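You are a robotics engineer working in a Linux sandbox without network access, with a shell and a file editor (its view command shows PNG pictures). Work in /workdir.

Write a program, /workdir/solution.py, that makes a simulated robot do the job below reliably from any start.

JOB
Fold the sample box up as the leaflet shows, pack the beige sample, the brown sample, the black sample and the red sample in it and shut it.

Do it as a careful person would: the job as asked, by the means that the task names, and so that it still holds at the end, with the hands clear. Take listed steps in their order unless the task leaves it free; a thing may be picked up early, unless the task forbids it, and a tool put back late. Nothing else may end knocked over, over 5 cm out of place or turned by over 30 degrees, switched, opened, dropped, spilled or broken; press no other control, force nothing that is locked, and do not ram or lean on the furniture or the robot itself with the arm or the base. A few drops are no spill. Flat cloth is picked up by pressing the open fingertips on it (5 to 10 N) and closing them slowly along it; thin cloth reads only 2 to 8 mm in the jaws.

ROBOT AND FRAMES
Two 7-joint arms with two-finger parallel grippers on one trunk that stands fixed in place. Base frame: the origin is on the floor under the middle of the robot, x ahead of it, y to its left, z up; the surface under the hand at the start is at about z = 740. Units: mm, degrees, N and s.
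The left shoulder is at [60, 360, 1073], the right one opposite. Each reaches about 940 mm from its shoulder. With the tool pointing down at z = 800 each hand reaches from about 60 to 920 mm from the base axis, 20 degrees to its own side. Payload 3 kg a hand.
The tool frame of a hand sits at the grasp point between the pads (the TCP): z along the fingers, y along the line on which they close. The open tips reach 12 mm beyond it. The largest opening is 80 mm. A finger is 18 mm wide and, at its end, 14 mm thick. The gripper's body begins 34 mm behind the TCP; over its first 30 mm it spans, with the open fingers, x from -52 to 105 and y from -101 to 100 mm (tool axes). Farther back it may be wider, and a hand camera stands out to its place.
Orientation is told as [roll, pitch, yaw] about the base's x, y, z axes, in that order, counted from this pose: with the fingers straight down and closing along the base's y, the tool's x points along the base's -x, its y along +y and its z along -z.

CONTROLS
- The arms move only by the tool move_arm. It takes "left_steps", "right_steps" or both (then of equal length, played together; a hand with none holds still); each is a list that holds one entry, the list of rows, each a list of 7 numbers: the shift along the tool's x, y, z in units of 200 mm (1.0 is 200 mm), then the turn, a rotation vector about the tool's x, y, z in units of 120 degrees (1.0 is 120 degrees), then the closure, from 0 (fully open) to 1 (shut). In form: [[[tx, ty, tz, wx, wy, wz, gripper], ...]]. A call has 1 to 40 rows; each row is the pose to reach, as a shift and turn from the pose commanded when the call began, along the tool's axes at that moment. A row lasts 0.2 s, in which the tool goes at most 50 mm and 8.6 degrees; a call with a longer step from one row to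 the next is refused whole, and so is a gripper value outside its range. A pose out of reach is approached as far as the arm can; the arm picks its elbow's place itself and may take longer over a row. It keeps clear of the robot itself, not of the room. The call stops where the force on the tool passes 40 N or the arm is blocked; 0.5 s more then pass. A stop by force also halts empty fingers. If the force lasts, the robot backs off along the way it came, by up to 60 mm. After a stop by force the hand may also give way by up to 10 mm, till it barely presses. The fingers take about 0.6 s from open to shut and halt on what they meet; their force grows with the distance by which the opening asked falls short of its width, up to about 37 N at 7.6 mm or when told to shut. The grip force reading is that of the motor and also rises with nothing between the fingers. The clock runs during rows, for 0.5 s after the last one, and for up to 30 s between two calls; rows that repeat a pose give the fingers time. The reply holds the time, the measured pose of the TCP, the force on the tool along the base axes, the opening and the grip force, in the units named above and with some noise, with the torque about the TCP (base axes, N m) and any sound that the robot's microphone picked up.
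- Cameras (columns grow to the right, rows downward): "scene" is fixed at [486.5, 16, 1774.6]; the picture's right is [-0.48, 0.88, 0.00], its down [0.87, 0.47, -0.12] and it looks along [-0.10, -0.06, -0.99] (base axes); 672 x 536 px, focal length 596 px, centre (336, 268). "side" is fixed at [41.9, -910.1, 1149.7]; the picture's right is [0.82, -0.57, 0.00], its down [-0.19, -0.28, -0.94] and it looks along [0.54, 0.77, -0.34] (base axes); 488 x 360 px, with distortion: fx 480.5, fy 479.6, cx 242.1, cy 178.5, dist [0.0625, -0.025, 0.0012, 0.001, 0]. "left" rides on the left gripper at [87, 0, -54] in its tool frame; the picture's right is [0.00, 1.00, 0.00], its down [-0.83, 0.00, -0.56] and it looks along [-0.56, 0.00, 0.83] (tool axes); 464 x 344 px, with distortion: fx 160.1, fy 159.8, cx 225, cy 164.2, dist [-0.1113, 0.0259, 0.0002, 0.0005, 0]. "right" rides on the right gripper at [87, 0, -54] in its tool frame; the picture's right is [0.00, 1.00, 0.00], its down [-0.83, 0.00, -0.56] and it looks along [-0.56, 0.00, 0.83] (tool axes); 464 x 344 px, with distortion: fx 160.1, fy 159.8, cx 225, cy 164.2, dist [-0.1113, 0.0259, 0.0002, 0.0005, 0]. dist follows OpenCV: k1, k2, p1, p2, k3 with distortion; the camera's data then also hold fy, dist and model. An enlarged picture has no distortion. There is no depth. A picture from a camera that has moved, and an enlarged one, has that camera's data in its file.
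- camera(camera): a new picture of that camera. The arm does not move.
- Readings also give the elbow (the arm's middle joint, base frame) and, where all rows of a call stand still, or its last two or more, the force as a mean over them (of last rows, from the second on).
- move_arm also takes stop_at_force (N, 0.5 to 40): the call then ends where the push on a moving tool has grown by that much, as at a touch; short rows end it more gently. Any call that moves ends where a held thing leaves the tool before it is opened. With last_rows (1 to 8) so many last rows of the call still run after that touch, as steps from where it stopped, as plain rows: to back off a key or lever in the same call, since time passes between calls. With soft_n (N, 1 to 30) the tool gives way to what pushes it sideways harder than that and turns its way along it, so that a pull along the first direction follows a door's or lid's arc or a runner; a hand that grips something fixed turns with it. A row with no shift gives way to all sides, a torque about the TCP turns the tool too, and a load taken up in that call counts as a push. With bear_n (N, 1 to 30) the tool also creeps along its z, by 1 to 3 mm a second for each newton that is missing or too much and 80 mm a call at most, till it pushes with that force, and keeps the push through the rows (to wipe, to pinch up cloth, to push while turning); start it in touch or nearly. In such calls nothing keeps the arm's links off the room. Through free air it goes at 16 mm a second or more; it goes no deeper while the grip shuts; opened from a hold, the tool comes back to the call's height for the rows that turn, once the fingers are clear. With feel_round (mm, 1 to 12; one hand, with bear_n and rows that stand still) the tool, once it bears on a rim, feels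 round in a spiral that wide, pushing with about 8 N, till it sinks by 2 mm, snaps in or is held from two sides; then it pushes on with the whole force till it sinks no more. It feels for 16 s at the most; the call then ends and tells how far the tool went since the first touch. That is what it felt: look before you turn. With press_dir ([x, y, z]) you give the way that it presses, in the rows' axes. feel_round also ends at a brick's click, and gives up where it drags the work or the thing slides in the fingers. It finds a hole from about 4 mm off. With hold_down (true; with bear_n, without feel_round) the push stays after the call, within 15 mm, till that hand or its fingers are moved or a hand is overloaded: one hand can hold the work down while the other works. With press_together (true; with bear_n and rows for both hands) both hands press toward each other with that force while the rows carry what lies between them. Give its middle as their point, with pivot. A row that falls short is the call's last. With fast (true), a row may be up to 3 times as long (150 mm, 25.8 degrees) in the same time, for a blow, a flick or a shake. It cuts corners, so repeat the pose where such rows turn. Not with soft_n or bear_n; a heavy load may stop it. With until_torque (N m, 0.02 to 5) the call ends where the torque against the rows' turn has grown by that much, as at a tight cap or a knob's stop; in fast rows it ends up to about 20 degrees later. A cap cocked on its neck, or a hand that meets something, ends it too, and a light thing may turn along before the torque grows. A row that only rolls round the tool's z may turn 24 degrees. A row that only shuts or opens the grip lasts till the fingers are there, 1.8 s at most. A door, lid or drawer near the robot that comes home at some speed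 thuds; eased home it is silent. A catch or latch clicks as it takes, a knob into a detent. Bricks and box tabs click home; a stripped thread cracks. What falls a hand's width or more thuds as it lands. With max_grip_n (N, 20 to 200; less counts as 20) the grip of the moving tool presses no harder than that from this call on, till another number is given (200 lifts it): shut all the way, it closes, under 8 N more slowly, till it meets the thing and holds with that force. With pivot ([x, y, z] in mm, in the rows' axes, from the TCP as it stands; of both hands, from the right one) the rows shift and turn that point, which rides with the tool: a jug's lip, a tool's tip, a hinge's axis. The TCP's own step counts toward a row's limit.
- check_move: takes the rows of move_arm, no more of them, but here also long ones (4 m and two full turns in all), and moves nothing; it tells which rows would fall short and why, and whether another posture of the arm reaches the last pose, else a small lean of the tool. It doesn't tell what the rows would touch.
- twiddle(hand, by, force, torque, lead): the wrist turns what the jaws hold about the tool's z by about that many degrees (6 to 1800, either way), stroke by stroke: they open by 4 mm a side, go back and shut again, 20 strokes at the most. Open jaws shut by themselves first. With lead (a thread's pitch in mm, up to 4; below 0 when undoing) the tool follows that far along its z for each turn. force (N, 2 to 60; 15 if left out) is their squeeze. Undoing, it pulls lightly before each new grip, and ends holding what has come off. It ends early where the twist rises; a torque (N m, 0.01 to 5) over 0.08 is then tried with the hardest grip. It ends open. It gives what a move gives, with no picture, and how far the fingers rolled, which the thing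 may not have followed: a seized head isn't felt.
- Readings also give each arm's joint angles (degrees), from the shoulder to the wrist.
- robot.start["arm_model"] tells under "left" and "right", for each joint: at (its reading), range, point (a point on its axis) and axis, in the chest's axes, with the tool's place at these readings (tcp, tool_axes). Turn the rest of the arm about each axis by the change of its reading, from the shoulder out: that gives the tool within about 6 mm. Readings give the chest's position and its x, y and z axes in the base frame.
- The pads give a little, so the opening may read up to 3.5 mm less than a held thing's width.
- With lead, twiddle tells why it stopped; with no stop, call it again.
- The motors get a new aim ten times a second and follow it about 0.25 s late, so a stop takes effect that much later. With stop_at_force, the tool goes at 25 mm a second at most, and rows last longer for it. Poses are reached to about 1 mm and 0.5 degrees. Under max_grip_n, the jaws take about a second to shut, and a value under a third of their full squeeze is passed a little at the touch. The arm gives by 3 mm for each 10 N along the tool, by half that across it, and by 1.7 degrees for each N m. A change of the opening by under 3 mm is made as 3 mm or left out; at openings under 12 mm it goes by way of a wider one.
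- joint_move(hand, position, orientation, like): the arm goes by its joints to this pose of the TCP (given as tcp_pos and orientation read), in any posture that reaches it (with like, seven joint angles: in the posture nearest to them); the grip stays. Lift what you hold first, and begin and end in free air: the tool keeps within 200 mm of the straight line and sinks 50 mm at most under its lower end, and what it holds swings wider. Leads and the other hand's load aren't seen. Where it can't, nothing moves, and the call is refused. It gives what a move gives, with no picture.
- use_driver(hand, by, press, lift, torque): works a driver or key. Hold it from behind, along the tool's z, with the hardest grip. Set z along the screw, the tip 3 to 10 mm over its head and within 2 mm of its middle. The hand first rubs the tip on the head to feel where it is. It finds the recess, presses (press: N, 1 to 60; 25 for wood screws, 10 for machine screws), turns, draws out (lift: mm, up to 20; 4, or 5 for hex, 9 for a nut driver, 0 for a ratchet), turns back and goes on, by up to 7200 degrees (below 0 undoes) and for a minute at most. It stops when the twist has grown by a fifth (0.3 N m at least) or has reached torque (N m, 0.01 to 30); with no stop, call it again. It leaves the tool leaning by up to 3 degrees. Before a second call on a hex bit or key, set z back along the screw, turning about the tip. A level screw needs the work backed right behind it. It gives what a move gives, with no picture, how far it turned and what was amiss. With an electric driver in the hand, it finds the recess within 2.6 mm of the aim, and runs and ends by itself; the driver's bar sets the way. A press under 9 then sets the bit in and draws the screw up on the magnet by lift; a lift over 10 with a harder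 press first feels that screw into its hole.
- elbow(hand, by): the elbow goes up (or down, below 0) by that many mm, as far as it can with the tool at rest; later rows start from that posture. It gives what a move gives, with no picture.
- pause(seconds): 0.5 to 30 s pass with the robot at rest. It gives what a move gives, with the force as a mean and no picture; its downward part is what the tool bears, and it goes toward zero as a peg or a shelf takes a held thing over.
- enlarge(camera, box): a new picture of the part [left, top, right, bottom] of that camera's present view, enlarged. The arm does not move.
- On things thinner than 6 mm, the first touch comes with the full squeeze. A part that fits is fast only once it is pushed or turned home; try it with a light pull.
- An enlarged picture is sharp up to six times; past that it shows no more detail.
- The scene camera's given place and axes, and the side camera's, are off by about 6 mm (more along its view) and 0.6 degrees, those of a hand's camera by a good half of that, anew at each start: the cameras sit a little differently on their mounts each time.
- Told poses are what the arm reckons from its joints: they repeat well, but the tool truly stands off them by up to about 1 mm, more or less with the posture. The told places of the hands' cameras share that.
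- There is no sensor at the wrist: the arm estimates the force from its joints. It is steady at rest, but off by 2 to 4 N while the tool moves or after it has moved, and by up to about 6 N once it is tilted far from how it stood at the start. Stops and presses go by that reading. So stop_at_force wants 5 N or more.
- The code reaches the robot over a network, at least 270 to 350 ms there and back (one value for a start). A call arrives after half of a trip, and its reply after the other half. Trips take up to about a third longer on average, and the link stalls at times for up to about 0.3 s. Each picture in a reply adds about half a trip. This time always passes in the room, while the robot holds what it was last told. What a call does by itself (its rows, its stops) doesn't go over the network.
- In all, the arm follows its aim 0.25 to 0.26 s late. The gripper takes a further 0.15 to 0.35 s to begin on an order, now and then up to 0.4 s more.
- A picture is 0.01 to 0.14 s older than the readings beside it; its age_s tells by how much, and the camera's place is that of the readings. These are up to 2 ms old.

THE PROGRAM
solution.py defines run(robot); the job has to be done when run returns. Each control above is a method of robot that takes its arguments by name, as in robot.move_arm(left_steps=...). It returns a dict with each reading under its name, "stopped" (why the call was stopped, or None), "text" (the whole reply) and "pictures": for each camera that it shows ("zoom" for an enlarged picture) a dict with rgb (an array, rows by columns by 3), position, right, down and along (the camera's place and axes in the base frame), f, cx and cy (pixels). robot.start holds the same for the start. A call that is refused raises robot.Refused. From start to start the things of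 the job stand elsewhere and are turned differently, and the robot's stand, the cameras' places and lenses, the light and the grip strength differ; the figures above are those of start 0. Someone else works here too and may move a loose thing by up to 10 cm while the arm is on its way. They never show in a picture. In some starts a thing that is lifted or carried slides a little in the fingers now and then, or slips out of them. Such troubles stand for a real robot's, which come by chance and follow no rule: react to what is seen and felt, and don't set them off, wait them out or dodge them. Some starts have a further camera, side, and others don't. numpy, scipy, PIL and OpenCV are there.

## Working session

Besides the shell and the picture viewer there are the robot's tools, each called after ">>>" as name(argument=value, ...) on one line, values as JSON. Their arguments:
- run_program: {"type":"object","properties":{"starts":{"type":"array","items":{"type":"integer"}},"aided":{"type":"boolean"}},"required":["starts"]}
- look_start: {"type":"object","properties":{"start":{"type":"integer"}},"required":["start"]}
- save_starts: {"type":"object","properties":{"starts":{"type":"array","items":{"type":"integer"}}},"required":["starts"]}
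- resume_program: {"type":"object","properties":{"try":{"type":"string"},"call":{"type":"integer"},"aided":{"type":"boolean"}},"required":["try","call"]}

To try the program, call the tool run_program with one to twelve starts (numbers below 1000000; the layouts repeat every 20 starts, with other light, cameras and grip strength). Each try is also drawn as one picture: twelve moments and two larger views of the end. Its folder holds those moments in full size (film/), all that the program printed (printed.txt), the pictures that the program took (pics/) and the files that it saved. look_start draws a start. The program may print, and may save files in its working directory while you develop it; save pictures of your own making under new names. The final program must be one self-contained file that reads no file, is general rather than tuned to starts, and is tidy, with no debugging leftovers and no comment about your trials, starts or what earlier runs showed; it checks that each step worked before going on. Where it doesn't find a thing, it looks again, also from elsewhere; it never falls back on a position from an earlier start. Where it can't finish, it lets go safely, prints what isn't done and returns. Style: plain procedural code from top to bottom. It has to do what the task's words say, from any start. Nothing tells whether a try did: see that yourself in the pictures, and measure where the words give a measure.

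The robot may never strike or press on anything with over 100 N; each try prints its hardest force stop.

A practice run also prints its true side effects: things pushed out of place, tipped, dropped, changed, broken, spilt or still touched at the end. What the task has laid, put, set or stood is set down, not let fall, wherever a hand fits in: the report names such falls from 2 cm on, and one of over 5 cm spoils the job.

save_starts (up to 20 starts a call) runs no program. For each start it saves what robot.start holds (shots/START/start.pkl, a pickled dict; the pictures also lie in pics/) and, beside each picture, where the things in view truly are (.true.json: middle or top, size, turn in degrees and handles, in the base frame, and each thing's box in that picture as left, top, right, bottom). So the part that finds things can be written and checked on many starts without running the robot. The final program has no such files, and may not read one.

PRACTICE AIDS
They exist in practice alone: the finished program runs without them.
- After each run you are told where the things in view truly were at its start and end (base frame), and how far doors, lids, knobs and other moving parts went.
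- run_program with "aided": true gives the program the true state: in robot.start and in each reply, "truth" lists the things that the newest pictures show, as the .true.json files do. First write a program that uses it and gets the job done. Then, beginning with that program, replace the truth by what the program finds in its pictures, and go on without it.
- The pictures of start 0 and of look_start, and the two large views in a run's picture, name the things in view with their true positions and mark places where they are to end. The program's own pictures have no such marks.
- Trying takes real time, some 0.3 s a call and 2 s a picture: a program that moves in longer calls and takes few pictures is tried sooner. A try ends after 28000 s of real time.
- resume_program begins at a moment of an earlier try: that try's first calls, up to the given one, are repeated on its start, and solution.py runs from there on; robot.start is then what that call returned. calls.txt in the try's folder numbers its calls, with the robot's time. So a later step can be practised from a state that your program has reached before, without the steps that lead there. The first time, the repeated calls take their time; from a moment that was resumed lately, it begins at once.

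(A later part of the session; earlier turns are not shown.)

```bash
cd /workdir && cat dev/p0_head.py dev/p1_motion.py
```

```text
"""Fold the sample box, pack the four samples in it and shut it.

Places on the box are given in its own frame: the origin lies on the table under the middle of its
floor, Y points to the front wall (the robot's left) and X away from the robot.  Lengths are in mm,
angles in degrees.  A hand's pose is (TCP position, tool axes, opening) in the base frame.
"""
from types import SimpleNamespace

import cv2
import numpy as np
from scipy.optimize import least_squares, linear_sum_assignment
from scipy.spatial.transform import Rotation

HANDS = ("left", "right")
COLOURS = ("beige", "brown", "black", "red")
TABLE = 740.0
UP = np.array([0.0, 0.0, 1.0])
FINGERS_DOWN = np.diag([-1.0, 1.0, -1.0])
SHOULDER = {"left": np.array([60.0, 360.0]), "right": np.array([60.0, -360.0])}
SAMPLE = (66.0, 45.0, 18.0)
CARD = 2.6
HOLD_FORCE = 28.0
GRIP_HEIGHT = 4.0
WORK_X, WORK_Y = 520.0, -20.0
BASE = (0.0, 0.0, 0.0)

# The panels of the blank, parents first: parent, a point on the hinge, the way the panel points
# from its hinge, and its outline.  A name ending in + or - is the far or the near one of a pair.
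PANELS = {}
for name, parent, hinge, way, half in (
        ("floor", None, (0, 0), (0, 1), [(86.6, -81.6), (86.6, 81.6)]),
        ("front wall", "floor", (0, 81.6), (0, 1), [(88.2, 81.6), (88.2, 128.5)]),
        ("wall top", "front wall", (0, 128.5), (0, 1), [(84, 128.5), (84, 135.3)]),
        ("inner wall", "wall top", (0, 135.3), (0, 1), [(83.5, 135.3), (80.3, 180.4)]),
        ("back wall", "floor", (0, -81.6), (0, -1), [(86.2, -128.6), (86.2, -81.6)]),
        ("lid", "back wall", (0, -128.6), (0, -1), [(81.8, -281.7), (81.8, -128.6)]),
        ("flap", "lid", (0, -281.7), (0, -1), [(65.3, -319.8), (77, -281.7)])):
    PANELS[name] = (parent, hinge, way, half + [(-x, y) for x, y in half[::-1]])
for sign, end in ((1, "+"), (-1, "-")):
    for name, parent, hinge, way, outline in (
            ("side", "floor", (86.6, 0), (1, 0), [(86.6, -78.2), (133.4, -78.2), (133.4, 78.2), (86.6, 78.2)]),
            ("back ear", "side" + end, (0, -78.2), (0, -1),
             [(89.7, -132), (121, -132), (131.3, -112.5), (131.3, -78.2), (89.7, -78.2)]),
            ("front ear", "side" + end, (0, 78.2), (0, 1),
             [(89.7, 78.2), (131.3, 78.2), (131.3, 118), (121, 137.8), (89.7, 137.8)]),
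            ("tab", "inner wall", (0, 180.4), (0, 1), [(30, 180.4), (64, 180.4), (62, 183.6), (32, 183.6)]),
            ("wing", "lid", (81.8, 0), (1, 0),
             [(81.8, -275), (120.3, -258.5), (120.3, -176.5), (112.5, -160.5), (103, -146.5), (93, -137.5),
              (81.8, -134)])):
        PANELS[name + end] = (parent, (sign * hinge[0], hinge[1]), (sign * way[0], way[1]),
                              [(sign * x, y) for x, y in outline][::sign])

# What the program knows at the moment; run() fills it in.
S = SimpleNamespace()


class Hitch(Exception):
    """A step went wrong; it may be tried again."""


class Lost(Hitch):
    """The box is not where it was looked for."""


class GiveUp(Exception):
    """A step failed and could not be put right."""


def sin(degrees):
    return np.sin(np.radians(degrees))


def cos(degrees):
    return np.cos(np.radians(degrees))


def turn(axis, degrees):
    return Rotation.from_rotvec(np.radians(degrees) * np.asarray(axis, float)).as_matrix()


def wrap(degrees, lowest=-180.0, span=360.0):
    return (degrees - lowest) % span + lowest


def place(points, frame):
    """Points of a frame (x, y, yaw) that lies on the table, in the base frame."""
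    return np.asarray(points, float) @ turn(UP, frame[2]).T + [frame[0], frame[1], TABLE]


def within(points, frame):
    """Points of the base frame, in a frame (x, y, yaw) that lies on the table."""
    return (np.asarray(points, float) - [frame[0], frame[1], TABLE]) @ turn(UP, frame[2])


def grid(xs, ys, z=0.0):
    x, y = np.meshgrid(xs, ys, indexing="ij")
    return np.stack([x, y, np.full(x.shape, float(z))], -1)


# ---------------------------------------------------------------- moving the hands

def lean(yaw, to_front=0.0, to_far=0.0):
    """A hand that points down, turned by yaw (at 0 it closes along Y, its camera toward -X), with its
    wrist leaning toward +Y and toward +X."""
    return turn([1, 0, 0], -to_front) @ turn([0, 1, 0], to_far) @ turn(UP, yaw)


def at(tip, attitude, opening=0.0, frame=None):
    """The pose that has the middle of the fingertips at a point of the box's frame, or of another."""
    frame = S.box if frame is None else frame
    axes = turn(UP, frame[2]) @ attitude @ FINGERS_DOWN
    return place(tip, frame) - 12 * axes[:, 2], axes, opening


def measured(hand, reading=None):
    reading = reading or S.reading
    axes = Rotation.from_euler("xyz", reading[hand + "_orientation"], degrees=True).as_matrix() @ FINGERS_DOWN
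    return np.array(reading[hand + "_tcp_pos"], float), axes, reading[hand + "_gripper_width"]


def tip_of(hand):
    position, axes, _ = measured(hand)
    return within(position + 12 * axes[:, 2], S.box)


def width(hand):
    return S.reading[hand + "_gripper_width"]


def force(hand):
    return np.array(S.reading[hand + "_ft_force"], float)


def aim_where_it_is(hand):
    S.aim[hand] = (*measured(hand)[:2], S.aim[hand][2])


def shifted(hand, by=(0, 0, 0), opening=None):
    position, axes, now = S.aim[hand]
    return position + by, axes, now if opening is None else opening


def raised(hand, height, opening=None):
    """The hand's pose, lifted till its tips are at least that high."""
    return shifted(hand, UP * max(0.0, TABLE + height + 12 - S.aim[hand][0][2]), opening)


def turn_between(a, b):
    return Rotation.from_matrix(a[1].T @ b[1]).as_rotvec(degrees=True)


def play(ways, step=45.0, rest=0, may_stop=False, **options):
    """Takes each named hand through its poses, in rows of at most step mm, and keeps it at the last one
    for rest rows.  Returns why the robot stopped, if it did; a stop that wasn't asked for is a hitch."""
    ways = {hand: [S.aim[hand], *(way if isinstance(way, list) else [way])] for hand, way in ways.items()}
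    rows = {hand: [] for hand in ways}
    for leg in range(1, max(map(len, ways.values()))):
        ends = {hand: (way[min(leg, len(way)) - 1], way[min(leg, len(way) - 1)]) for hand, way in ways.items()}
        count = int(np.ceil(max(max(np.linalg.norm(b[0] - a[0]) / step, np.linalg.norm(turn_between(a, b)) / 8, 1)
                                for a, b in ends.values())))
        for hand, (a, b) in ends.items():
            rows[hand] += [(a[0] + (b[0] - a[0]) * share, a[1] @ turn(turn_between(a, b), share),
                            a[2] + (b[2] - a[2]) * share) for share in np.arange(1, count + 1) / count]
    for hand in ways:
        rows[hand] += rows[hand][-1:] * rest
        S.holds.pop(hand, None)
    for first in range(0, len(rows[hand]), 40):
        steps = {hand + "_steps": [[[*map(float, (row[0] - S.aim[hand][0]) @ S.aim[hand][1] / 200),
                                     *map(float, turn_between(S.aim[hand], row) / 120),
                                     float(np.clip(1 - row[2] / 80, 0, 1))] for row in rows[hand][first:first + 40]]]
                 for hand in ways}
        S.reading = S.robot.move_arm(**steps, **options)
        stopped = S.reading["stopped"]
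        S.clicks += S.reading["text"].count("click")
        for hand in ways:
            S.aim[hand] = rows[hand][first:first + 40][-1]
            if stopped or "bear_n" in options:
                aim_where_it_is(hand)
        if stopped:
            break
    if stopped and "passed its limit" in stopped:
        for hand in HANDS:
            aim_where_it_is(hand)
        for hand, spot in list(S.holds.items()):
            press_down(hand, spot)
    if stopped and not may_stop:
        raise Hitch(stopped)
    return stopped


def move(hand, way, step=45.0, **options):
    return play({hand: way}, step, **options)


def move_both(left, right, step=45.0, **options):
    return play({"left": left, "right": right}, step, **options)


def feel(hand, way, step, newtons):
    """A move that ends at a touch; tells whether it did."""
    return bool(move(hand, way, step, may_stop=True, stop_at_force=newtons))


def push_through(hand, poses, step, rest):
    """Reaches one pose after the other, going on where snapping card has stopped the robot."""
    for pose in poses:
        if all(move(hand, pose, step, rest=rest, may_stop=True) for _ in range(3)):
            raise Hitch("the hand is blocked")


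def settle(hand, way, step=45.0):
    """A move that ends at rest in free air, where the reading can correct the aim."""
    move(hand, way, step, rest=2)
    aim_where_it_is(hand)


def wait(seconds):
    S.reading = S.robot.pause(seconds=seconds)


def set_opening(hand, opening):
    move(hand, shifted(hand, opening=opening))


def swing(hand, pose):
    """Goes to a pose in free air by the joints, into a posture with the elbow flared outward, or
    straight there if the robot finds no such way."""
    position, axes, opening = pose
    mirror = -1 if hand == "left" else 1
    out = position[:2] - SHOULDER[hand]
    bearing = mirror * np.degrees(np.arctan2(out[1], out[0]))
    yaw = wrap(mirror * np.degrees(np.arctan2(-axes[1, 0], -axes[0, 0])), -110)
    for flare in (100, 60, 20):
        posture = [bearing - 0.7 * flare, 35, flare, 120, -0.7 * flare, 35, bearing - yaw + 0.6 * flare]
        try:
            S.reading = S.robot.joint_move(
                hand=hand, position=[float(v) for v in position], like=[float(v) for v in posture],
                orientation=Rotation.from_matrix(axes @ FINGERS_DOWN).as_euler("xyz", degrees=True).tolist())
            break
        except S.robot.Refused:
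            continue
    else:
        move(hand, pose, rest=2)
    aim_where_it_is(hand)
    if S.reading["stopped"]:
        raise Hitch(S.reading["stopped"])
    if abs(opening - S.aim[hand][2]) > 1:
        set_opening(hand, opening)


def press_down(hand, spot, ease=(0, 0, 0)):
    """Bears on the card and keeps that push while the other hand works."""
    down = (-UP @ S.aim[hand][1]).tolist()
    move(hand, shifted(hand, ease), rest=3, bear_n=HOLD_FORCE, hold_down=True, press_dir=down)
    S.holds[hand] = spot


def withdraw(hand):
    """Takes a hand off the work and to its waiting place on its own side."""
    if 2 < width(hand) < 25 and S.aim[hand][2] < 1:
        set_opening(hand, 34)
    height = 230 if "lid" in S.springy else 130
    if tip_of(hand)[2] < height - 30:
        move(hand, shifted(hand, -40 * S.aim[hand][1][:, 2]), rest=1, may_stop=True)
        aim_where_it_is(hand)
    position, axes, opening = raised(hand, height)
    waiting = np.array([np.clip(S.box[0], 470, 560), 270 if hand == "left" else -420, position[2]])
    if np.linalg.norm(waiting - S.aim[hand][0]) > 15:
        move(hand, [(position, axes, opening), (waiting, axes, opening)], may_stop=True)
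        aim_where_it_is(hand)


def withdraw_both():
    """The hand that holds the card goes last; that is the left one, unless the right one presses on it."""
    for hand in HANDS if "right" in S.holds else HANDS[::-1]:
        withdraw(hand)


def attempt(what, step, *arguments, tries=3):
    """Runs a step till it works, clearing the hands after each hitch."""
    for _ in range(tries):
        try:
            return step(*arguments)
        except Hitch as hitch:
            print(f"{what}: {hitch}")
            withdraw_both()
            if isinstance(hitch, Lost):
                locate_from_above()
                withdraw("left")
    raise GiveUp(f"could not {what}")
```

```bash
cd /workdir && cat dev/p3_job.py
```

```text
# ---------------------------------------------------------------- getting ready

def survey():
    """Finds the blank and the table from high up, with both hands' cameras."""
    views = []
    for x, tilt in ((620, 0), (470, 20)):
        move_both(at([x, 200, 335], lean(0, 0, tilt), 80, BASE), at([x, -200, 335], lean(0, 0, tilt), 80, BASE), rest=2)
        views += [look(hand) for hand in HANDS]
    S.tint = {hand: table_tint([view for view in views if view.hand == hand]) for hand in HANDS}
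    fits = [fit_box([view], search_box(view, (520, -150, 0), 300, np.arange(-60, 61, 3))) for view in views]
    fit = max(fits, key=lambda fit: fit.hits)
    if fit.hits < 60:
        raise Hitch("the blank was not seen")
    S.box = fit.frame
    return views


def calibrate_cameras():
    """Looks at the blank with the hands turned several ways, which shows how the cameras sit."""
    x, y = np.clip(S.box[0], 450, 640), np.clip(S.box[1], -230, -60)
    views = []
    for yaw, left_yaw in ((90, -90), (180, 0)):
        swing("right", at([x, y - 110, 200], lean(yaw), 80, BASE))
        swing("left", at([x, y + 210, 200], lean(left_yaw), 80, BASE))
        views += [look(hand) for hand in HANDS]
    start = fit_box(views[-1:], search_box(views[-1], S.box, 130, S.box[2] + np.arange(-39, 40, 3)))
    fit = fit_box(views, start.frame, cameras=HANDS, reaches=(12, 7, 4, 2, 2))
    if fit.share < 0.7:
        S.camera_error = {hand: np.zeros(6) for hand in HANDS}
        raise Hitch("the views of the blank do not agree")
    S.box = fit.frame


def look_for_samples(wanted, views=()):
    """Looks from one place after another till the wanted samples are seen."""
    missing = set(wanted) - (see_samples(views, (570, 110), 400, 2) if views else set())
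    for x, y, yaw in ((580, 200, 0), (480, 160, -180), (580, 260, -90), (680, 120, 0), (560, -40, 0), (440, 0, -180)):
        if not missing:
            return
        move("left", raised("left", 290))
        swing("left", at([x, y, 290], lean(yaw), 80, BASE))
        missing -= see_samples([look("left")], (x, y), 330, 2)
    if missing:
        raise GiveUp(f"could not find the {' and '.join(sorted(missing))} sample")


def work_place():
    """The box's place for folding: square, between the arms, on the table and clear of the leaflet."""
    hands_reach = [(232, -90, 0), (232, -20, 0), (215, -270, 0), (215, -200, 0), (195, 130, 0), (140, 190, 0)]
    chosen = None
    for x in range(350, 670, 5):
        frame = np.array([x, WORK_Y, 0.0])
        if chosen is not None and room(S.to_leaflet, place(hands_reach, frame)).min() < 8:
            break
        chosen = frame
        if x >= WORK_X and room(S.to_edge, frame) > 170 or x >= 600 and room(S.to_edge, frame) > 115:
            break
    return chosen


def rectangle_gap(points, frame, low, high):
    """How far points of the base frame lie outside a rectangle that is given in another frame."""
    local = within(points, frame)[..., :2]
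    beyond = np.maximum(np.subtract(low, local), local - high)
    return np.linalg.norm(np.maximum(beyond, 0), axis=-1) + np.minimum(beyond.max(-1), 0)


def out_of_the_way(points):
    """By how much samples at these points keep clear of the blank's way, the folding and the leaflet."""
    gaps = [rectangle_gap(points, S.box + share * (S.work - S.box), (-140, -325), (140, 190)) - 55
            for share in np.linspace(0, 1, 9)]
    gaps += [rectangle_gap(points, S.work, (-180, -360), (180, 240)) - 45, room(S.to_leaflet, points) - 120,
             740 - np.linalg.norm(points[..., :2] - SHOULDER["left"], axis=-1)]
    return np.min(gaps, axis=0)


def best_grip(colour, lengthwise_only):
    """The grip on a sample that leaves the hand most room: (frame, lean, opening, sample's width, room)."""
    x, y, yaw = S.samples[colour]
    half = np.array(SAMPLE[:2]) / 2
    out = np.array([x, y]) - SHOULDER["left"]
    grips = []
    for quarter in (90, 270) if lengthwise_only else (0, 90, 180, 270):
        frame = np.array([x, y, wrap(yaw + quarter, -225)])
        span = SAMPLE[0] if quarter % 180 else SAMPLE[1]
        opening = min(80, span + 20)
        outward = out @ [cos(frame[2]), sin(frame[2])] / np.linalg.norm(out)
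        tilt = 0.0
        if np.linalg.norm(out) > 760:
            tilt = -18.0 if outward > 0 else 30.0
        fingers = place([(u, s * (opening / 2 + v), 0) for u in (-10, 0, 10) for v in (0, 15) for s in (1, -1)], frame)
        body = place([(u + tilt, v, 0) for u, v in ((-106, 0), (55, 0), (-32, -103), (32, -103), (-32, 103), (32, 103))],
                     frame)
        gaps = [rectangle_gap(fingers, other, -half, half).min() for name, other in S.samples.items() if name != colour]
        gaps += [room(S.to_leaflet, body).min() - 5, 785 - np.linalg.norm(out) + 207 * abs(sin(tilt) * outward), 15]
        grips.append((min(gaps) - abs(frame[2] + 45) / 40, (frame, tilt, opening, span, min(gaps))))
    return max(grips, key=lambda grip: grip[0])[1]


def take(colour, lengthwise_only):
    """Picks a sample up with the left hand and returns the grip, or None if the fingers have no room."""
    travel = 120 if room(S.to_leaflet, S.samples[colour]) > 170 else 290
    for count in range(6):
        frame, tilt, opening, span, gap = best_grip(colour, lengthwise_only)
        if gap < 2 and lengthwise_only:
            return None
        if count == 0 or abs(frame[2] - last[2]) > 30:
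            move("left", raised("left", travel))
            swing("left", at([0, 0, travel], lean(0, 0, tilt), opening, frame))
        last = frame
        settle("left", at([0, 0, 40 if count else 90], lean(0, 0, tilt), opening, frame))
        before = S.samples[colour]
        if colour not in see_samples([look("left")], frame[:2], 160, 1):
            look_for_samples([colour])
        elif count and np.linalg.norm(S.samples[colour][:2] - before[:2]) < 4:
            break
    frame, tilt, opening, span, gap = best_grip(colour, lengthwise_only)
    if abs(frame[2] - last[2]) > 30:
        raise Hitch(f"the {colour} sample lies otherwise than it did")
    low = GRIP_HEIGHT + 9 * abs(sin(tilt))
    move("left", at([0, 0, 30], lean(0, 0, tilt), opening, frame))
    if not lower(at([0, 0, low], lean(0, 0, tilt), opening, frame)):
        raise Hitch(f"the fingers came down on something at the {colour} sample")
    set_opening("left", 0)
    if abs(width("left") - span + 1) > 4:
        set_opening("left", 80)
        raise Hitch(f"the {colour} sample is not between the fingers")
    return frame, tilt, opening, span


def lower(pose):
    """Lowers the left hand till it touches something; tells whether it came within 3 mm of the pose."""
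    for _ in range(4):
        before = measured("left")[0][2]
        if not feel("left", pose, 5, 7) or measured("left")[0][2] - pose[0][2] < 3:
            return True
        if before - measured("left")[0][2] < 1:
            break
    return False


def carry(colour, way, span):
    """Carries the held sample along a way; if it is lost, the fingers open and that is a hitch."""
    move("left", way, 25, rest=1, may_stop=True)
    if abs(width("left") - span + 1) > 5:
        set_opening("left", 80)
        S.samples[colour][:2] = S.aim["left"][0][:2]
        raise Hitch("the sample slipped out of the fingers")


def park(colour):
    """Moves a sample to the nearest free spot that is out of the way."""
    frame, tilt, opening, span = take(colour, False)
    spots = grid(np.arange(300, 820, 10), np.arange(100, 480, 10), TABLE).reshape(-1, 3)
    margins = [out_of_the_way(spots), room(S.to_edge, spots) - 55,
               np.linalg.norm(spots[:, :2] - SHOULDER["left"], axis=1) - 380]
    margins += [np.linalg.norm(spots[:, :2] - other[:2], axis=1) - 100 for name, other in S.samples.items()
                if name != colour]
    value = np.minimum(np.min(margins, axis=0), 10) - np.linalg.norm(spots[:, :2] - frame[:2], axis=1) / 50
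    spot = np.array([*spots[value.argmax(), :2], frame[2]])
    low = GRIP_HEIGHT + 9 * abs(sin(tilt))
    carry(colour, [at([0, 0, low + 25], lean(0, 0, tilt), 0, where) for where in (frame, spot)], span)
    lower(at([0, 0, low - 1], lean(0, 0, tilt), 0, spot))
    set_opening("left", opening)
    S.samples[colour] = np.array([*spot[:2], S.samples[colour][2]])
    move("left", raised("left", 60))


def clear_the_way():
    """Parks the samples that lie in the way, those first that the fingers have most room at."""
    for _ in range(8):
        in_the_way = [colour for colour, frame in S.samples.items() if out_of_the_way(np.array([*frame[:2], TABLE])) < -8]
        if not in_the_way:
            return
        colour = max(in_the_way, key=lambda colour: min(best_grip(colour, False)[4], 8) + S.samples[colour][1] / 100)
        attempt(f"move the {colour} sample aside", park, colour)


def slide_blank():
    """Slides the blank to the work place under a fingertip of each hand."""
    def pads(frame, height):
        poses = {}
        for hand, y, outward in (("left", 40, 12), ("right", -220, -12)):
            far = np.linalg.norm(place([0, y, 0], start)[:2] - SHOULDER[hand]) > 690
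            poses[hand] = at([0, y, height], turn(UP, -frame[2]) @ lean(0, outward, -15 if far else 15), 0, frame)
        return poses

    start = S.box
    move_both(raised("left", 110), raised("right", 110))
    for hand in ("right", "left"):
        swing(hand, pads(start, 110)[hand])
    for _ in range(8):
        locate("right")
        off = S.work - S.box
        if abs(off[0]) < 6 and abs(off[1]) < 10 and abs(off[2]) < 2:
            return
        start = S.box
        play(pads(start, 14), rest=1)
        play(pads(start, 3.5), 4)
        count = int((np.linalg.norm(off[:2]) + 3.5 * abs(off[2])) / 12) + 2
        way = [pads(start + off * share, 3.5) for share in np.arange(1, count + 1) / count]
        move_both([poses["left"] for poses in way], [poses["right"] for poses in way], rest=1, may_stop=True, bear_n=12)
        S.box = S.work.copy()
        move_both(raised("left", 110), raised("right", 110), rest=1)
        for hand in HANDS:
            aim_where_it_is(hand)
    raise Hitch("the blank does not follow the fingers")


# ---------------------------------------------------------------- folding

# Where a hand holds the card down, the Y from which it looks beforehand, and from where the other hand,
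# which works, looks at the card.
ON_FRONT = SimpleNamespace(hand="left", point=(0, 95), attitude=lean(0, 0, 10), opening=80, lookout=95,
                           worker="right", viewpoint=((0, -200, 150), lean(90)))
ON_BACK = SimpleNamespace(hand="right", point=(0, -100), attitude=lean(180, 0, -10), opening=80, lookout=-100,
                          worker="left", viewpoint=((0, 115, 130), lean(-90)))
ON_LID_END = SimpleNamespace(hand="right", point=(20, -268), attitude=lean(90, -17), opening=0, lookout=-268,
                             worker="left", viewpoint=((0, -110, 150), lean(-90, 8)))
ON_LID = SimpleNamespace(hand="left", point=(0, -165), attitude=lean(-90, 15), opening=0, lookout=60,
                         worker="right", viewpoint=((40, -280, 140), lean(90, -8)))


def hold_down(spot):
    """Has one hand press on the flat card, unless it does so already."""
    def fingers(height):
        return at([*spot.point, height], spot.attitude, spot.opening)

    hand = spot.hand
    if S.holds.get(hand) is spot:
        return
    withdraw_both()
    swing(hand, at([spot.point[0], spot.lookout, 130], spot.attitude, spot.opening))
    locate(hand)
    settle(hand, [fingers(100), fingers(9.5)])
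    before = force(hand)
    move(hand, fingers(4 - 0.3 * HOLD_FORCE), 3, may_stop=True)
    press_down(hand, spot)
    sideways = (force(hand) - before) * [1, 1, 0]
    if np.linalg.norm(sideways) > 3:
        press_down(hand, spot, 0.3 * sideways)


def inspect(spot, opening=0):
    """With the card held down at a spot, the other hand looks where the box is; returns the view."""
    hold_down(spot)
    pose = at(*spot.viewpoint, opening)
    if np.linalg.norm(pose[0] - S.aim[spot.worker][0]) > 15:
        swing(spot.worker, pose)
    view = locate(spot.worker)
    if np.linalg.norm(tip_of(spot.hand)[:2] - spot.point) > 9:
        raise Hitch("the card has moved under the holding hand")
    return view


def touch_table(hand, pose_at):
    """The height at which the fingertips meet the table, felt for along pose_at(height); beyond the
    table's edge, the height at which they would."""
    settle(hand, [pose_at(height) for height in (70, 10, 4)])
    for _ in range(3):
        if not feel(hand, pose_at(-2.5), 0.7, 5):
            break
        touch = (measured(hand)[0] - pose_at(0)[0])[2]
        if touch < 2:
            return touch
    return 1.2


def crease(spot, name, along, attitude, top, seconds, rest, attitude_over=None):
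    """Folds a panel with the back of the closed fingers: lifts it by its edge, gets under it, bends it
    over to top and waits there, so that it springs back to about rest."""
    _, hinge, way, outline = PANELS[name]
    way = np.array([*way, 0.0])
    root = np.array([*hinge, 0.0]) + along * (1 - np.abs(way) - UP)
    depth = max((np.array([*corner, 0.0]) - root) @ way for corner in outline)
    attitude_over = attitude if attitude_over is None else attitude_over

    def finger(out, height, attitude=attitude):
        back = attitude[:, 1] * np.sign(attitude[:, 1] @ way)
        return at(root + out * way + height * UP + 14 * back, attitude)

    def arc(radius, angles, attitude=attitude):
        return [finger(radius * cos(angle), radius * sin(angle) + table, attitude) for angle in angles]

    hand = spot.worker
    inspect(spot)
    swing(hand, finger(depth + 7, 100))
    unloaded = force(hand)
    table = touch_table(hand, lambda height: finger(depth + 7, height))
    S.springy |= {name} | {child for child, panel in PANELS.items() if panel[0] == name}
    S.bends[name] = rest
    move(hand, [finger(depth + out, table + 0.3) for out in (7, 0, -3, -6)]
         + arc(depth - 7, (10, 20, 30, 40, 48)), 6, rest=1)
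    move(hand, [finger(depth + 4, table + 0.65 * depth), finger(depth + 4, table + 2.3)], 10, rest=1)
    under = [finger(depth * cos(angle) - 4.2, table + max(1.7, depth * (sin(angle) - 0.25)))
             for angle in (15, 22, 31, 40, 50, 62, 75)]
    if feel(hand, under[:4], 6, 14):
        raise Hitch("the finger did not get under the panel")
    move(hand, under[4:], 6)
    move(hand, arc(0.765 * depth, np.linspace(90, top, 6), attitude_over), 8, rest=1)
    wait(seconds)
    push = np.linalg.norm(force(hand) - unloaded)
    move(hand, arc(0.765 * depth, [110], attitude_over) + [finger(22, 0.8 * depth), finger(22, 100)], 15)
    if name.startswith("side") and push < 4 or still_out(inspect(spot), name):
        raise Hitch("the finger missed the panel")


def fold_side(end):
    crease(ON_FRONT, "side" + end, -55, lean(90, -5), 154, 8, 82)


def fold_ear(hand, name):
    """Swings an ear in between the sides with the pad of the outer finger."""
    spot = ON_FRONT if hand == "right" else ON_BACK
    across, along = (1 if name.endswith("+") else -1), (1 if hand == "left" else -1)

    def pad(inward, out, height, tilt=0):
        return at([across * (63.6 - inward), along * (78.2 + out), height], lean(-90 * along, 5 * along, across * tilt), 46)

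    inspect(spot, 46)
    settle(hand, [pad(-33, 44, 100, 6), pad(-33, 44, 13, 6)])
    S.bends[name] = 84.0
    move(hand, [pad(36 * sin(angle) - 5, 36 * cos(angle) + 10, 13, 6) for angle in (-10, 5, 20, 35, 50)]
               + [pad(32, 24, 17, 3), pad(43, 10, 22)], 8)
    move(hand, [pad(10 + 36 * sin(angle), 10 + 36 * cos(angle), 22) for angle in np.linspace(105, 155, 4)], 10, rest=6)
    move(hand, [pad(44, 0, 22), pad(44, 8, 100)], 15)
    if still_out(inspect(spot, 46), name):
        raise Hitch("the ear still stands out")


def straighten_sides():
    """Nudges both sides upright, so that the ears lie low enough for the front wall to roll over them."""
    inspect(ON_BACK, 36)
    for across in (-1, 1):
        move("left", [at([across * 94, 52, height], lean(-90, 8), 36) for height in (90, 33)])
        move("left", at([across * 70, 52, 33], lean(-90, 8), 36), 6, rest=2)
        move("left", [at([across * 84, 52, height], lean(-90, 8), 36) for height in (33, 90)], 15)


def finger_edge(y, height, tilt, opening, x, to_far, back=0):
    """The left hand across the front wall, with the tip of its rear finger at y and height: the pad's
    corner, or with back=14 the back's."""
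    reach = back + opening / 2
    return at([x, y + reach * cos(tilt), height - reach * sin(tilt)], lean(0, tilt, to_far), opening)


def front_lies_flat():
    return still_out(look("left"), "inner wall", "wall top", "front wall")


def raise_front_wall():
    """Lifts the front strip by its edge, hooks the front finger behind it and stands the wall up."""
    hinge, depth = 81.6, 102.2

    def finger(out, height):
        return finger_edge(hinge + out, height, 0, 0, 45, 6, back=14)

    def hook(out, height, x=45, to_far=0):
        return at([x, hinge + out - 40 * cos(20), height + table + 40 * sin(20)], lean(0, 20, to_far), 80)

    table = touch_table("left", lambda height: finger(depth + 7, height))
    move("left", [finger(depth + out, table + 0.3) for out in (7, 0, -3, -6)]
         + [finger((depth - 7 - angle / 4) * cos(angle), (depth - 7 - angle / 4) * sin(angle) + table)
            for angle in (6, 12, 20, 28, 36)], 8, rest=5)
    move("left", [finger(depth + 10, 60), hook(depth + 8, 60), hook(depth + 8, 6)], 20, rest=1)
    move("left", [hook(96, 7), hook(82, 18), hook(66, 42), hook(42, 62, 52, 5), hook(14, 68, 58, 10),
                  hook(0, 70, 58, 10)], 8, rest=15)
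    move("left", [hook(45, 66, 58, 10), hook(75, 66, 58, 10), hook(75, 130, 58, 10)], 15)
    settle("left", at([45, 170, 130], lean(0, 0, 6), 80))
    if front_lies_flat():
        raise Hitch("the front wall still lies flat")


def lock_front_wall():
    """Rolls the inner wall over the ears, pinches it against the front wall and pushes its tabs home."""
    hold_down(ON_BACK)
    swing("left", at([45, 170, 130], lean(0, 0, 6)))
    S.springy |= {"front wall", "wall top", "inner wall", "tab+", "tab-"}
    S.bends.update({"front wall": 50.0, "wall top": 30.0})
    if front_lies_flat():
        raise_front_wall()
    move("left", [finger_edge(y, z, 25, 70, 58, 10, back=14) for y, z in ((150, 125), (150, 70), (118, 78))], 20, rest=1)
    move("left", [finger_edge(y, z, 25, 70, 58, 10, back=14) for y, z in ((90, 84), (68, 78), (53, 64))]
         + [finger_edge(48, 53, 25, 70, 58, 10)], 8, rest=1)
    push_through("left", [finger_edge(48, 53, 25, 44, 58, 10), finger_edge(43, 40, 12, 44, 58, 10),
                          finger_edge(42, 25, 0, 44, 58, 10)], 5, 1)
    push_through("left", [finger_edge(50, 16, 0, 34, 52, 5), finger_edge(54, 10, 0, 30, 52, 5)], 3, 1)
    move("left", at([52, 76, 10], lean(0, 0, 5)), 3, rest=8, may_stop=True)
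    aim_where_it_is("left")
    move("left", shifted("left", opening=0), rest=3, may_stop=True)
    if not 6 < width("left") < 12.5:
        raise Hitch(f"the front wall is {width('left'):.0f} mm thick between the fingers")
    S.box[:2] = place([0, tip_of("left")[1] - 78.3, 0], S.box)[:2]
    move("left", at([52, 77.5, 1], lean(0, 0, 5)), 1.5, rest=2, may_stop=True)
    push_through("left", [at([52, 77.5, 6], lean(0, 0, 5), 34)], 4, 1)
    move("left", raised("left", 75))
    for _ in range(2):
        if S.clicks < 2:
            settle("left", [at([40, 78, height], lean(0, 0, 10)) for height in (75, 58)])
            move("left", at([40, 78, 44], lean(0, 0, 10)), 2, rest=2, may_stop=True)
            move("left", raised("left", 75))
    if S.clicks < 2:
        raise Hitch("the tabs were not heard to click")
    S.springy = {"back ear+", "back ear-"}
    S.bends.update({"front wall": 89.5, "wall top": 84.0, "inner wall": 95.0, "side+": 89.5, "side-": 89.5,
                    "front ear+": 90.0, "front ear-": 90.0})


def fold_near_wing():
    crease(ON_LID_END, "wing-", -216, lean(-90, 8), 156, 6, 90)


def fold_far_wing():
    crease(ON_LID, "wing+", -240, lean(90, -8), 156, 6, 90)


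def fold_flap():
    """The flap is folded less far, so that it will spring against the inner wall and keep the lid shut."""
    crease(ON_LID, "flap", 50, lean(180, 0, 5), 134, 4, 76, lean(180, -10, 5))


def on_lid(wall, lid, radius, outside=CARD / 2):
    """Y and height of a point of the lid, with the back wall and the lid bent by these angles."""
    both = wall + lid
    return (-81.6 - 47 * cos(wall) - radius * cos(both) - outside * sin(both),
            CARD / 2 + 47 * sin(wall) + radius * sin(both) - outside * cos(both))


def from_behind(y, height, tilt):
    """The right hand's closed fingers, leaning back, with the front corner of their tips at y and height."""
    return at([0, y - 9 * cos(tilt), height - 9 * sin(tilt)], lean(90, -tilt))


def from_front(y, height, tilt):
    """The left hand's closed fingers, leaning forward, with the rear corner of their tips at y and height."""
    return at([0, y + 9 * cos(tilt), height - 9 * sin(tilt)], lean(-90, tilt))


def behind_lid(steps):
    return [from_behind(*on_lid(wall, lid, radius), tilt) for wall, lid, radius, tilt in steps]


def stand_back_wall(lowest):
    """The right fingertips push the lid upright by its end, from a back wall at the lowest angle on, then
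    go down behind it and push by its hinge: there the wall has to follow.  Returns their way."""
    stroke = [(16, 4, 140, 40), (26, 8, 135, 40), (36, 10, 130, 40), (50, 15, 125, 40), (62, 18, 125, 40),
              (72, 22, 125, 40)]
    stroke = [step for step in stroke if step[0] >= lowest]
    y, height = on_lid(*stroke[0][:3])
    way = [from_behind(y - 45, height - 8, 40), *behind_lid(stroke)]
    way += [from_behind(y, height, 40) for y, height in ((-96, 112), (-118, 54), (-105, 59), (-93, 64), (-76, 67))]
    swing("right", from_behind(-320, 140, 40))
    settle("right", way[0], 30)
    move("right", way[1:-3], 12)
    move("right", way[-3:], 6, rest=1)
    return way


def raise_back_wall():
    """With the left hand holding the tray by its far side, lifts the lid by its flap, then gets behind it
    and pushes the back wall upright, so that both stay up at a slant."""
    def at_flap(wall, lid, tilt, opening=0, back=13):
        y, height = on_lid(wall, lid, 153.1, 0)
        return at([0, y + back * sin(tilt), height + back * cos(tilt)], lean(180, tilt), opening)

    withdraw_both()
    swing("left", at([40, 50, 130], lean(-90, 10), 30))
    view = locate("left")
    if "back wall" in S.springy:
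        S.bends["back wall"] = likeliest_bend(view, "back wall", np.arange(0.0, 91, 3))
    settle("left", [at([87, 50, height], lean(-90, 30), 30) for height in (100, 32)])
    set_opening("left", 0)
    if not 1.2 < width("left") < 6:
        raise Hitch("the side wall is not between the fingers")
    if S.bends["back wall"] < 12:
        swing("right", at_flap(0, 0, -18, 40, 110))
        settle("right", at_flap(0, 0, -18, 40))
        set_opening("right", 0)
        if not 1.2 < width("right") < 6:
            raise Hitch("the flap is not between the fingers")
        S.springy |= {"back wall", "lid", "flap", "wing+", "wing-"}
        move("right", [at_flap(0.72 * both, 0.28 * both, min(45, both - 16)) for both in range(10, 81, 10)], 20, rest=10)
        move("right", [at_flap(0.8 * both, 0.2 * both, min(45, both - 14)) for both in range(70, 19, -10)], 25, rest=1)
        set_opening("right", 50)
        move("right", [at_flap(16, 4, 6, 50, 70), at_flap(16, 4, 6, 0, 90), at([0, -330, 150], lean(135))], 25)
    way = stand_back_wall(16)
    wait(5)
    move("right", way[-2::-1] + [from_behind(-330, 150, 25)], 20)
    S.bends.update({"back wall": 41.0, "lid": 4.0})
    set_opening("left", 30)
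    move("left", at([87, 50, 100], lean(-90, 30), 30))
    settle("left", at([0, 40, 170], lean(-90), 80))
    S.bends["back wall"] = likeliest_bend(locate("left"), "back wall", np.arange(0.0, 91, 3))
    if S.bends["back wall"] < 25:
        raise Hitch("the lid has sunk back")


# ---------------------------------------------------------------- packing and shutting

# Where each sample goes in the tray, with the hand's yaw: three side by side and one across behind them.
SLOTS = {"beige": (-51, 7, 0), "brown": (0, 7, 0), "black": (51, 7, 0), "red": (0, -52, -90)}


def pack(colour):
    """Takes a sample by its ends and sets it down in its slot."""
    while (grip := take(colour, True)) is None:
        park(colour)
    frame, tilt, _, span = grip
    x, y, yaw = SLOTS[colour]
    attitude = lean(yaw, 0, 0)
    start = within([*frame[:2], TABLE], S.box)
    lifted = at([0, 0, 30], lean(0, 0, tilt), 0, frame)
    abreast = place([start[0], max(start[1], 150), 30], S.box) - 12 * lifted[1][:, 2]
    carry(colour, [lifted, (abreast, *lifted[1:]), at([x, 160, 30], attitude), at([x, 145, 70], attitude),
                   at([x, y, 70], attitude)], span)
    try:
        locate("left")
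    except Lost:
        locate_from_above()
        swing("left", at([x, y, 130], attitude))
    for nudge in ((0, 0), (0, -3), (0, 3), (3, 0), (-3, 0)):
        settle("left", at([x + nudge[0], y + nudge[1], 66], attitude))
        lower(at([x + nudge[0], y + nudge[1], CARD + GRIP_HEIGHT - 1], attitude))
        if tip_of("left")[2] < CARD + GRIP_HEIGHT + 14:
            break
    else:
        raise GiveUp(f"the {colour} sample finds no room in the box")
    if abs(width("left") - span + 1) > 5:
        set_opening("left", 80)
        raise Hitch("the sample slipped out of the fingers")
    S.samples[colour] = np.array([*place(tip_of("left"), S.box)[:2], S.box[2] + yaw + 90])
    set_opening("left", 73)
    S.packed.append(colour)
    move("left", raised("left", 110))


def shut_lid():
    """The right hand swings the lid over; the left steadies the tray, then tucks the flap inside."""
    swing("left", at([0, 60, 190], lean(-90)))
    locate("left")
    settle("left", [from_front(75, 95, 35), from_front(75, 62, 35)])
    move("left", from_front(75, 49, 35), 2, rest=1)
    stand_back_wall(36)
    move("right", behind_lid([(89, 35, 35, 35), (89, 48, 50, 30), (89, 58, 65, 25), (89, 63, 72, 25)]), 8, rest=1)
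    move("left", [from_front(88, 62, 35), from_front(105, 80, 25)], 10)
    move("right", behind_lid([(89, 68, 76, 25)]), 8, rest=1)
    move("left", [from_front(y, z, 25) for y, z in ((90, 82), (75, 80), (61, 76))], 6, rest=1)
    move_both([from_front(61, 66, 25), from_front(62, 58, 25)], behind_lid([(89, 73, 78, 25), (89, 79, 80, 25)]), 4, rest=1)
    move("left", [from_front(80, 62, 25), from_front(150, 90, 25)], 10)
    feel("right", behind_lid([(90, 84, 82, 20), (90, 97, 84, 15)]), 4, 25)
    pressed = tip_of("right")[2]
    wait(8)
    move("right", raised("right", 80), 15)
    settle("right", at([0, -60, 200], lean(90)))
    S.bends.update({"back wall": 88.0, "lid": 92.0, "flap": 88.0})
    wait(5)
    settle("left", at([0, 170, 130], lean(-90)))
    S.bends["lid"] = likeliest_bend(locate("left"), "lid", np.arange(30.0, 97, 2))
    if pressed > 54 or S.bends["lid"] < 85:
        raise Hitch("the lid is not down")


# ---------------------------------------------------------------- the job

def get_ready():
    views = attempt("find the blank", survey)
    attempt("measure the blank", calibrate_cameras)
    map_table(views)
    look_for_samples(COLOURS, views)
    S.work = work_place()
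    swing("right", at([480, -400, 200], lean(0), 0, BASE))
    clear_the_way()
    attempt("slide the blank to its place", slide_blank)


def fold_sides():
    for end in "+-":
        attempt("fold a side up", fold_side, end)


def fold_ears():
    for hand, name in (("right", "back ear-"), ("right", "back ear+"), ("left", "front ear+"), ("left", "front ear-")):
        attempt(f"fold a {name[:-1]} in", fold_ear, hand, name)


def fold_front():
    attempt("straighten the sides", straighten_sides)
    attempt("lock the front wall", lock_front_wall)


def fold_lid():
    attempt("fold the near wing", fold_near_wing)
    attempt("fold the far wing", fold_far_wing)
    attempt("fold the flap", fold_flap)


def fold_back():
    attempt("raise the back wall", raise_back_wall)


def pack_samples():
    for colour in COLOURS:
        attempt(f"pack the {colour} sample", pack, colour, tries=5)


def shut():
    attempt("shut the lid", shut_lid)


STEPS = [("laying the blank out", get_ready), ("folding the sides", fold_sides), ("folding the ears", fold_ears),
         ("locking the front wall", fold_front), ("folding the wings and the flap", fold_lid),
         ("raising the back wall", fold_back), ("packing the samples", pack_samples), ("shutting the lid", shut)]


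def begin(robot):
    S.robot, S.reading = robot, robot.start
    S.aim = {hand: measured(hand) for hand in HANDS}
    S.camera_error = {hand: np.zeros(6) for hand in HANDS}
    S.box = np.array([500.0, 0.0, 0.0])
    S.bends, S.springy = dict.fromkeys(PANELS, 0.0), set()
    S.holds, S.samples, S.packed, S.clicks = {}, {}, [], 0


def run(robot):
    begin(robot)
    for index, (_, step) in enumerate(STEPS):
        try:
            step()
        except (GiveUp, Hitch, robot.Refused) as trouble:
            print(f"Stopped: {trouble}.  Not done: {', '.join(name for name, _ in STEPS[index:])}.")
            break
    else:
        print("The box is folded, packed and shut.")
    withdraw_both()
```

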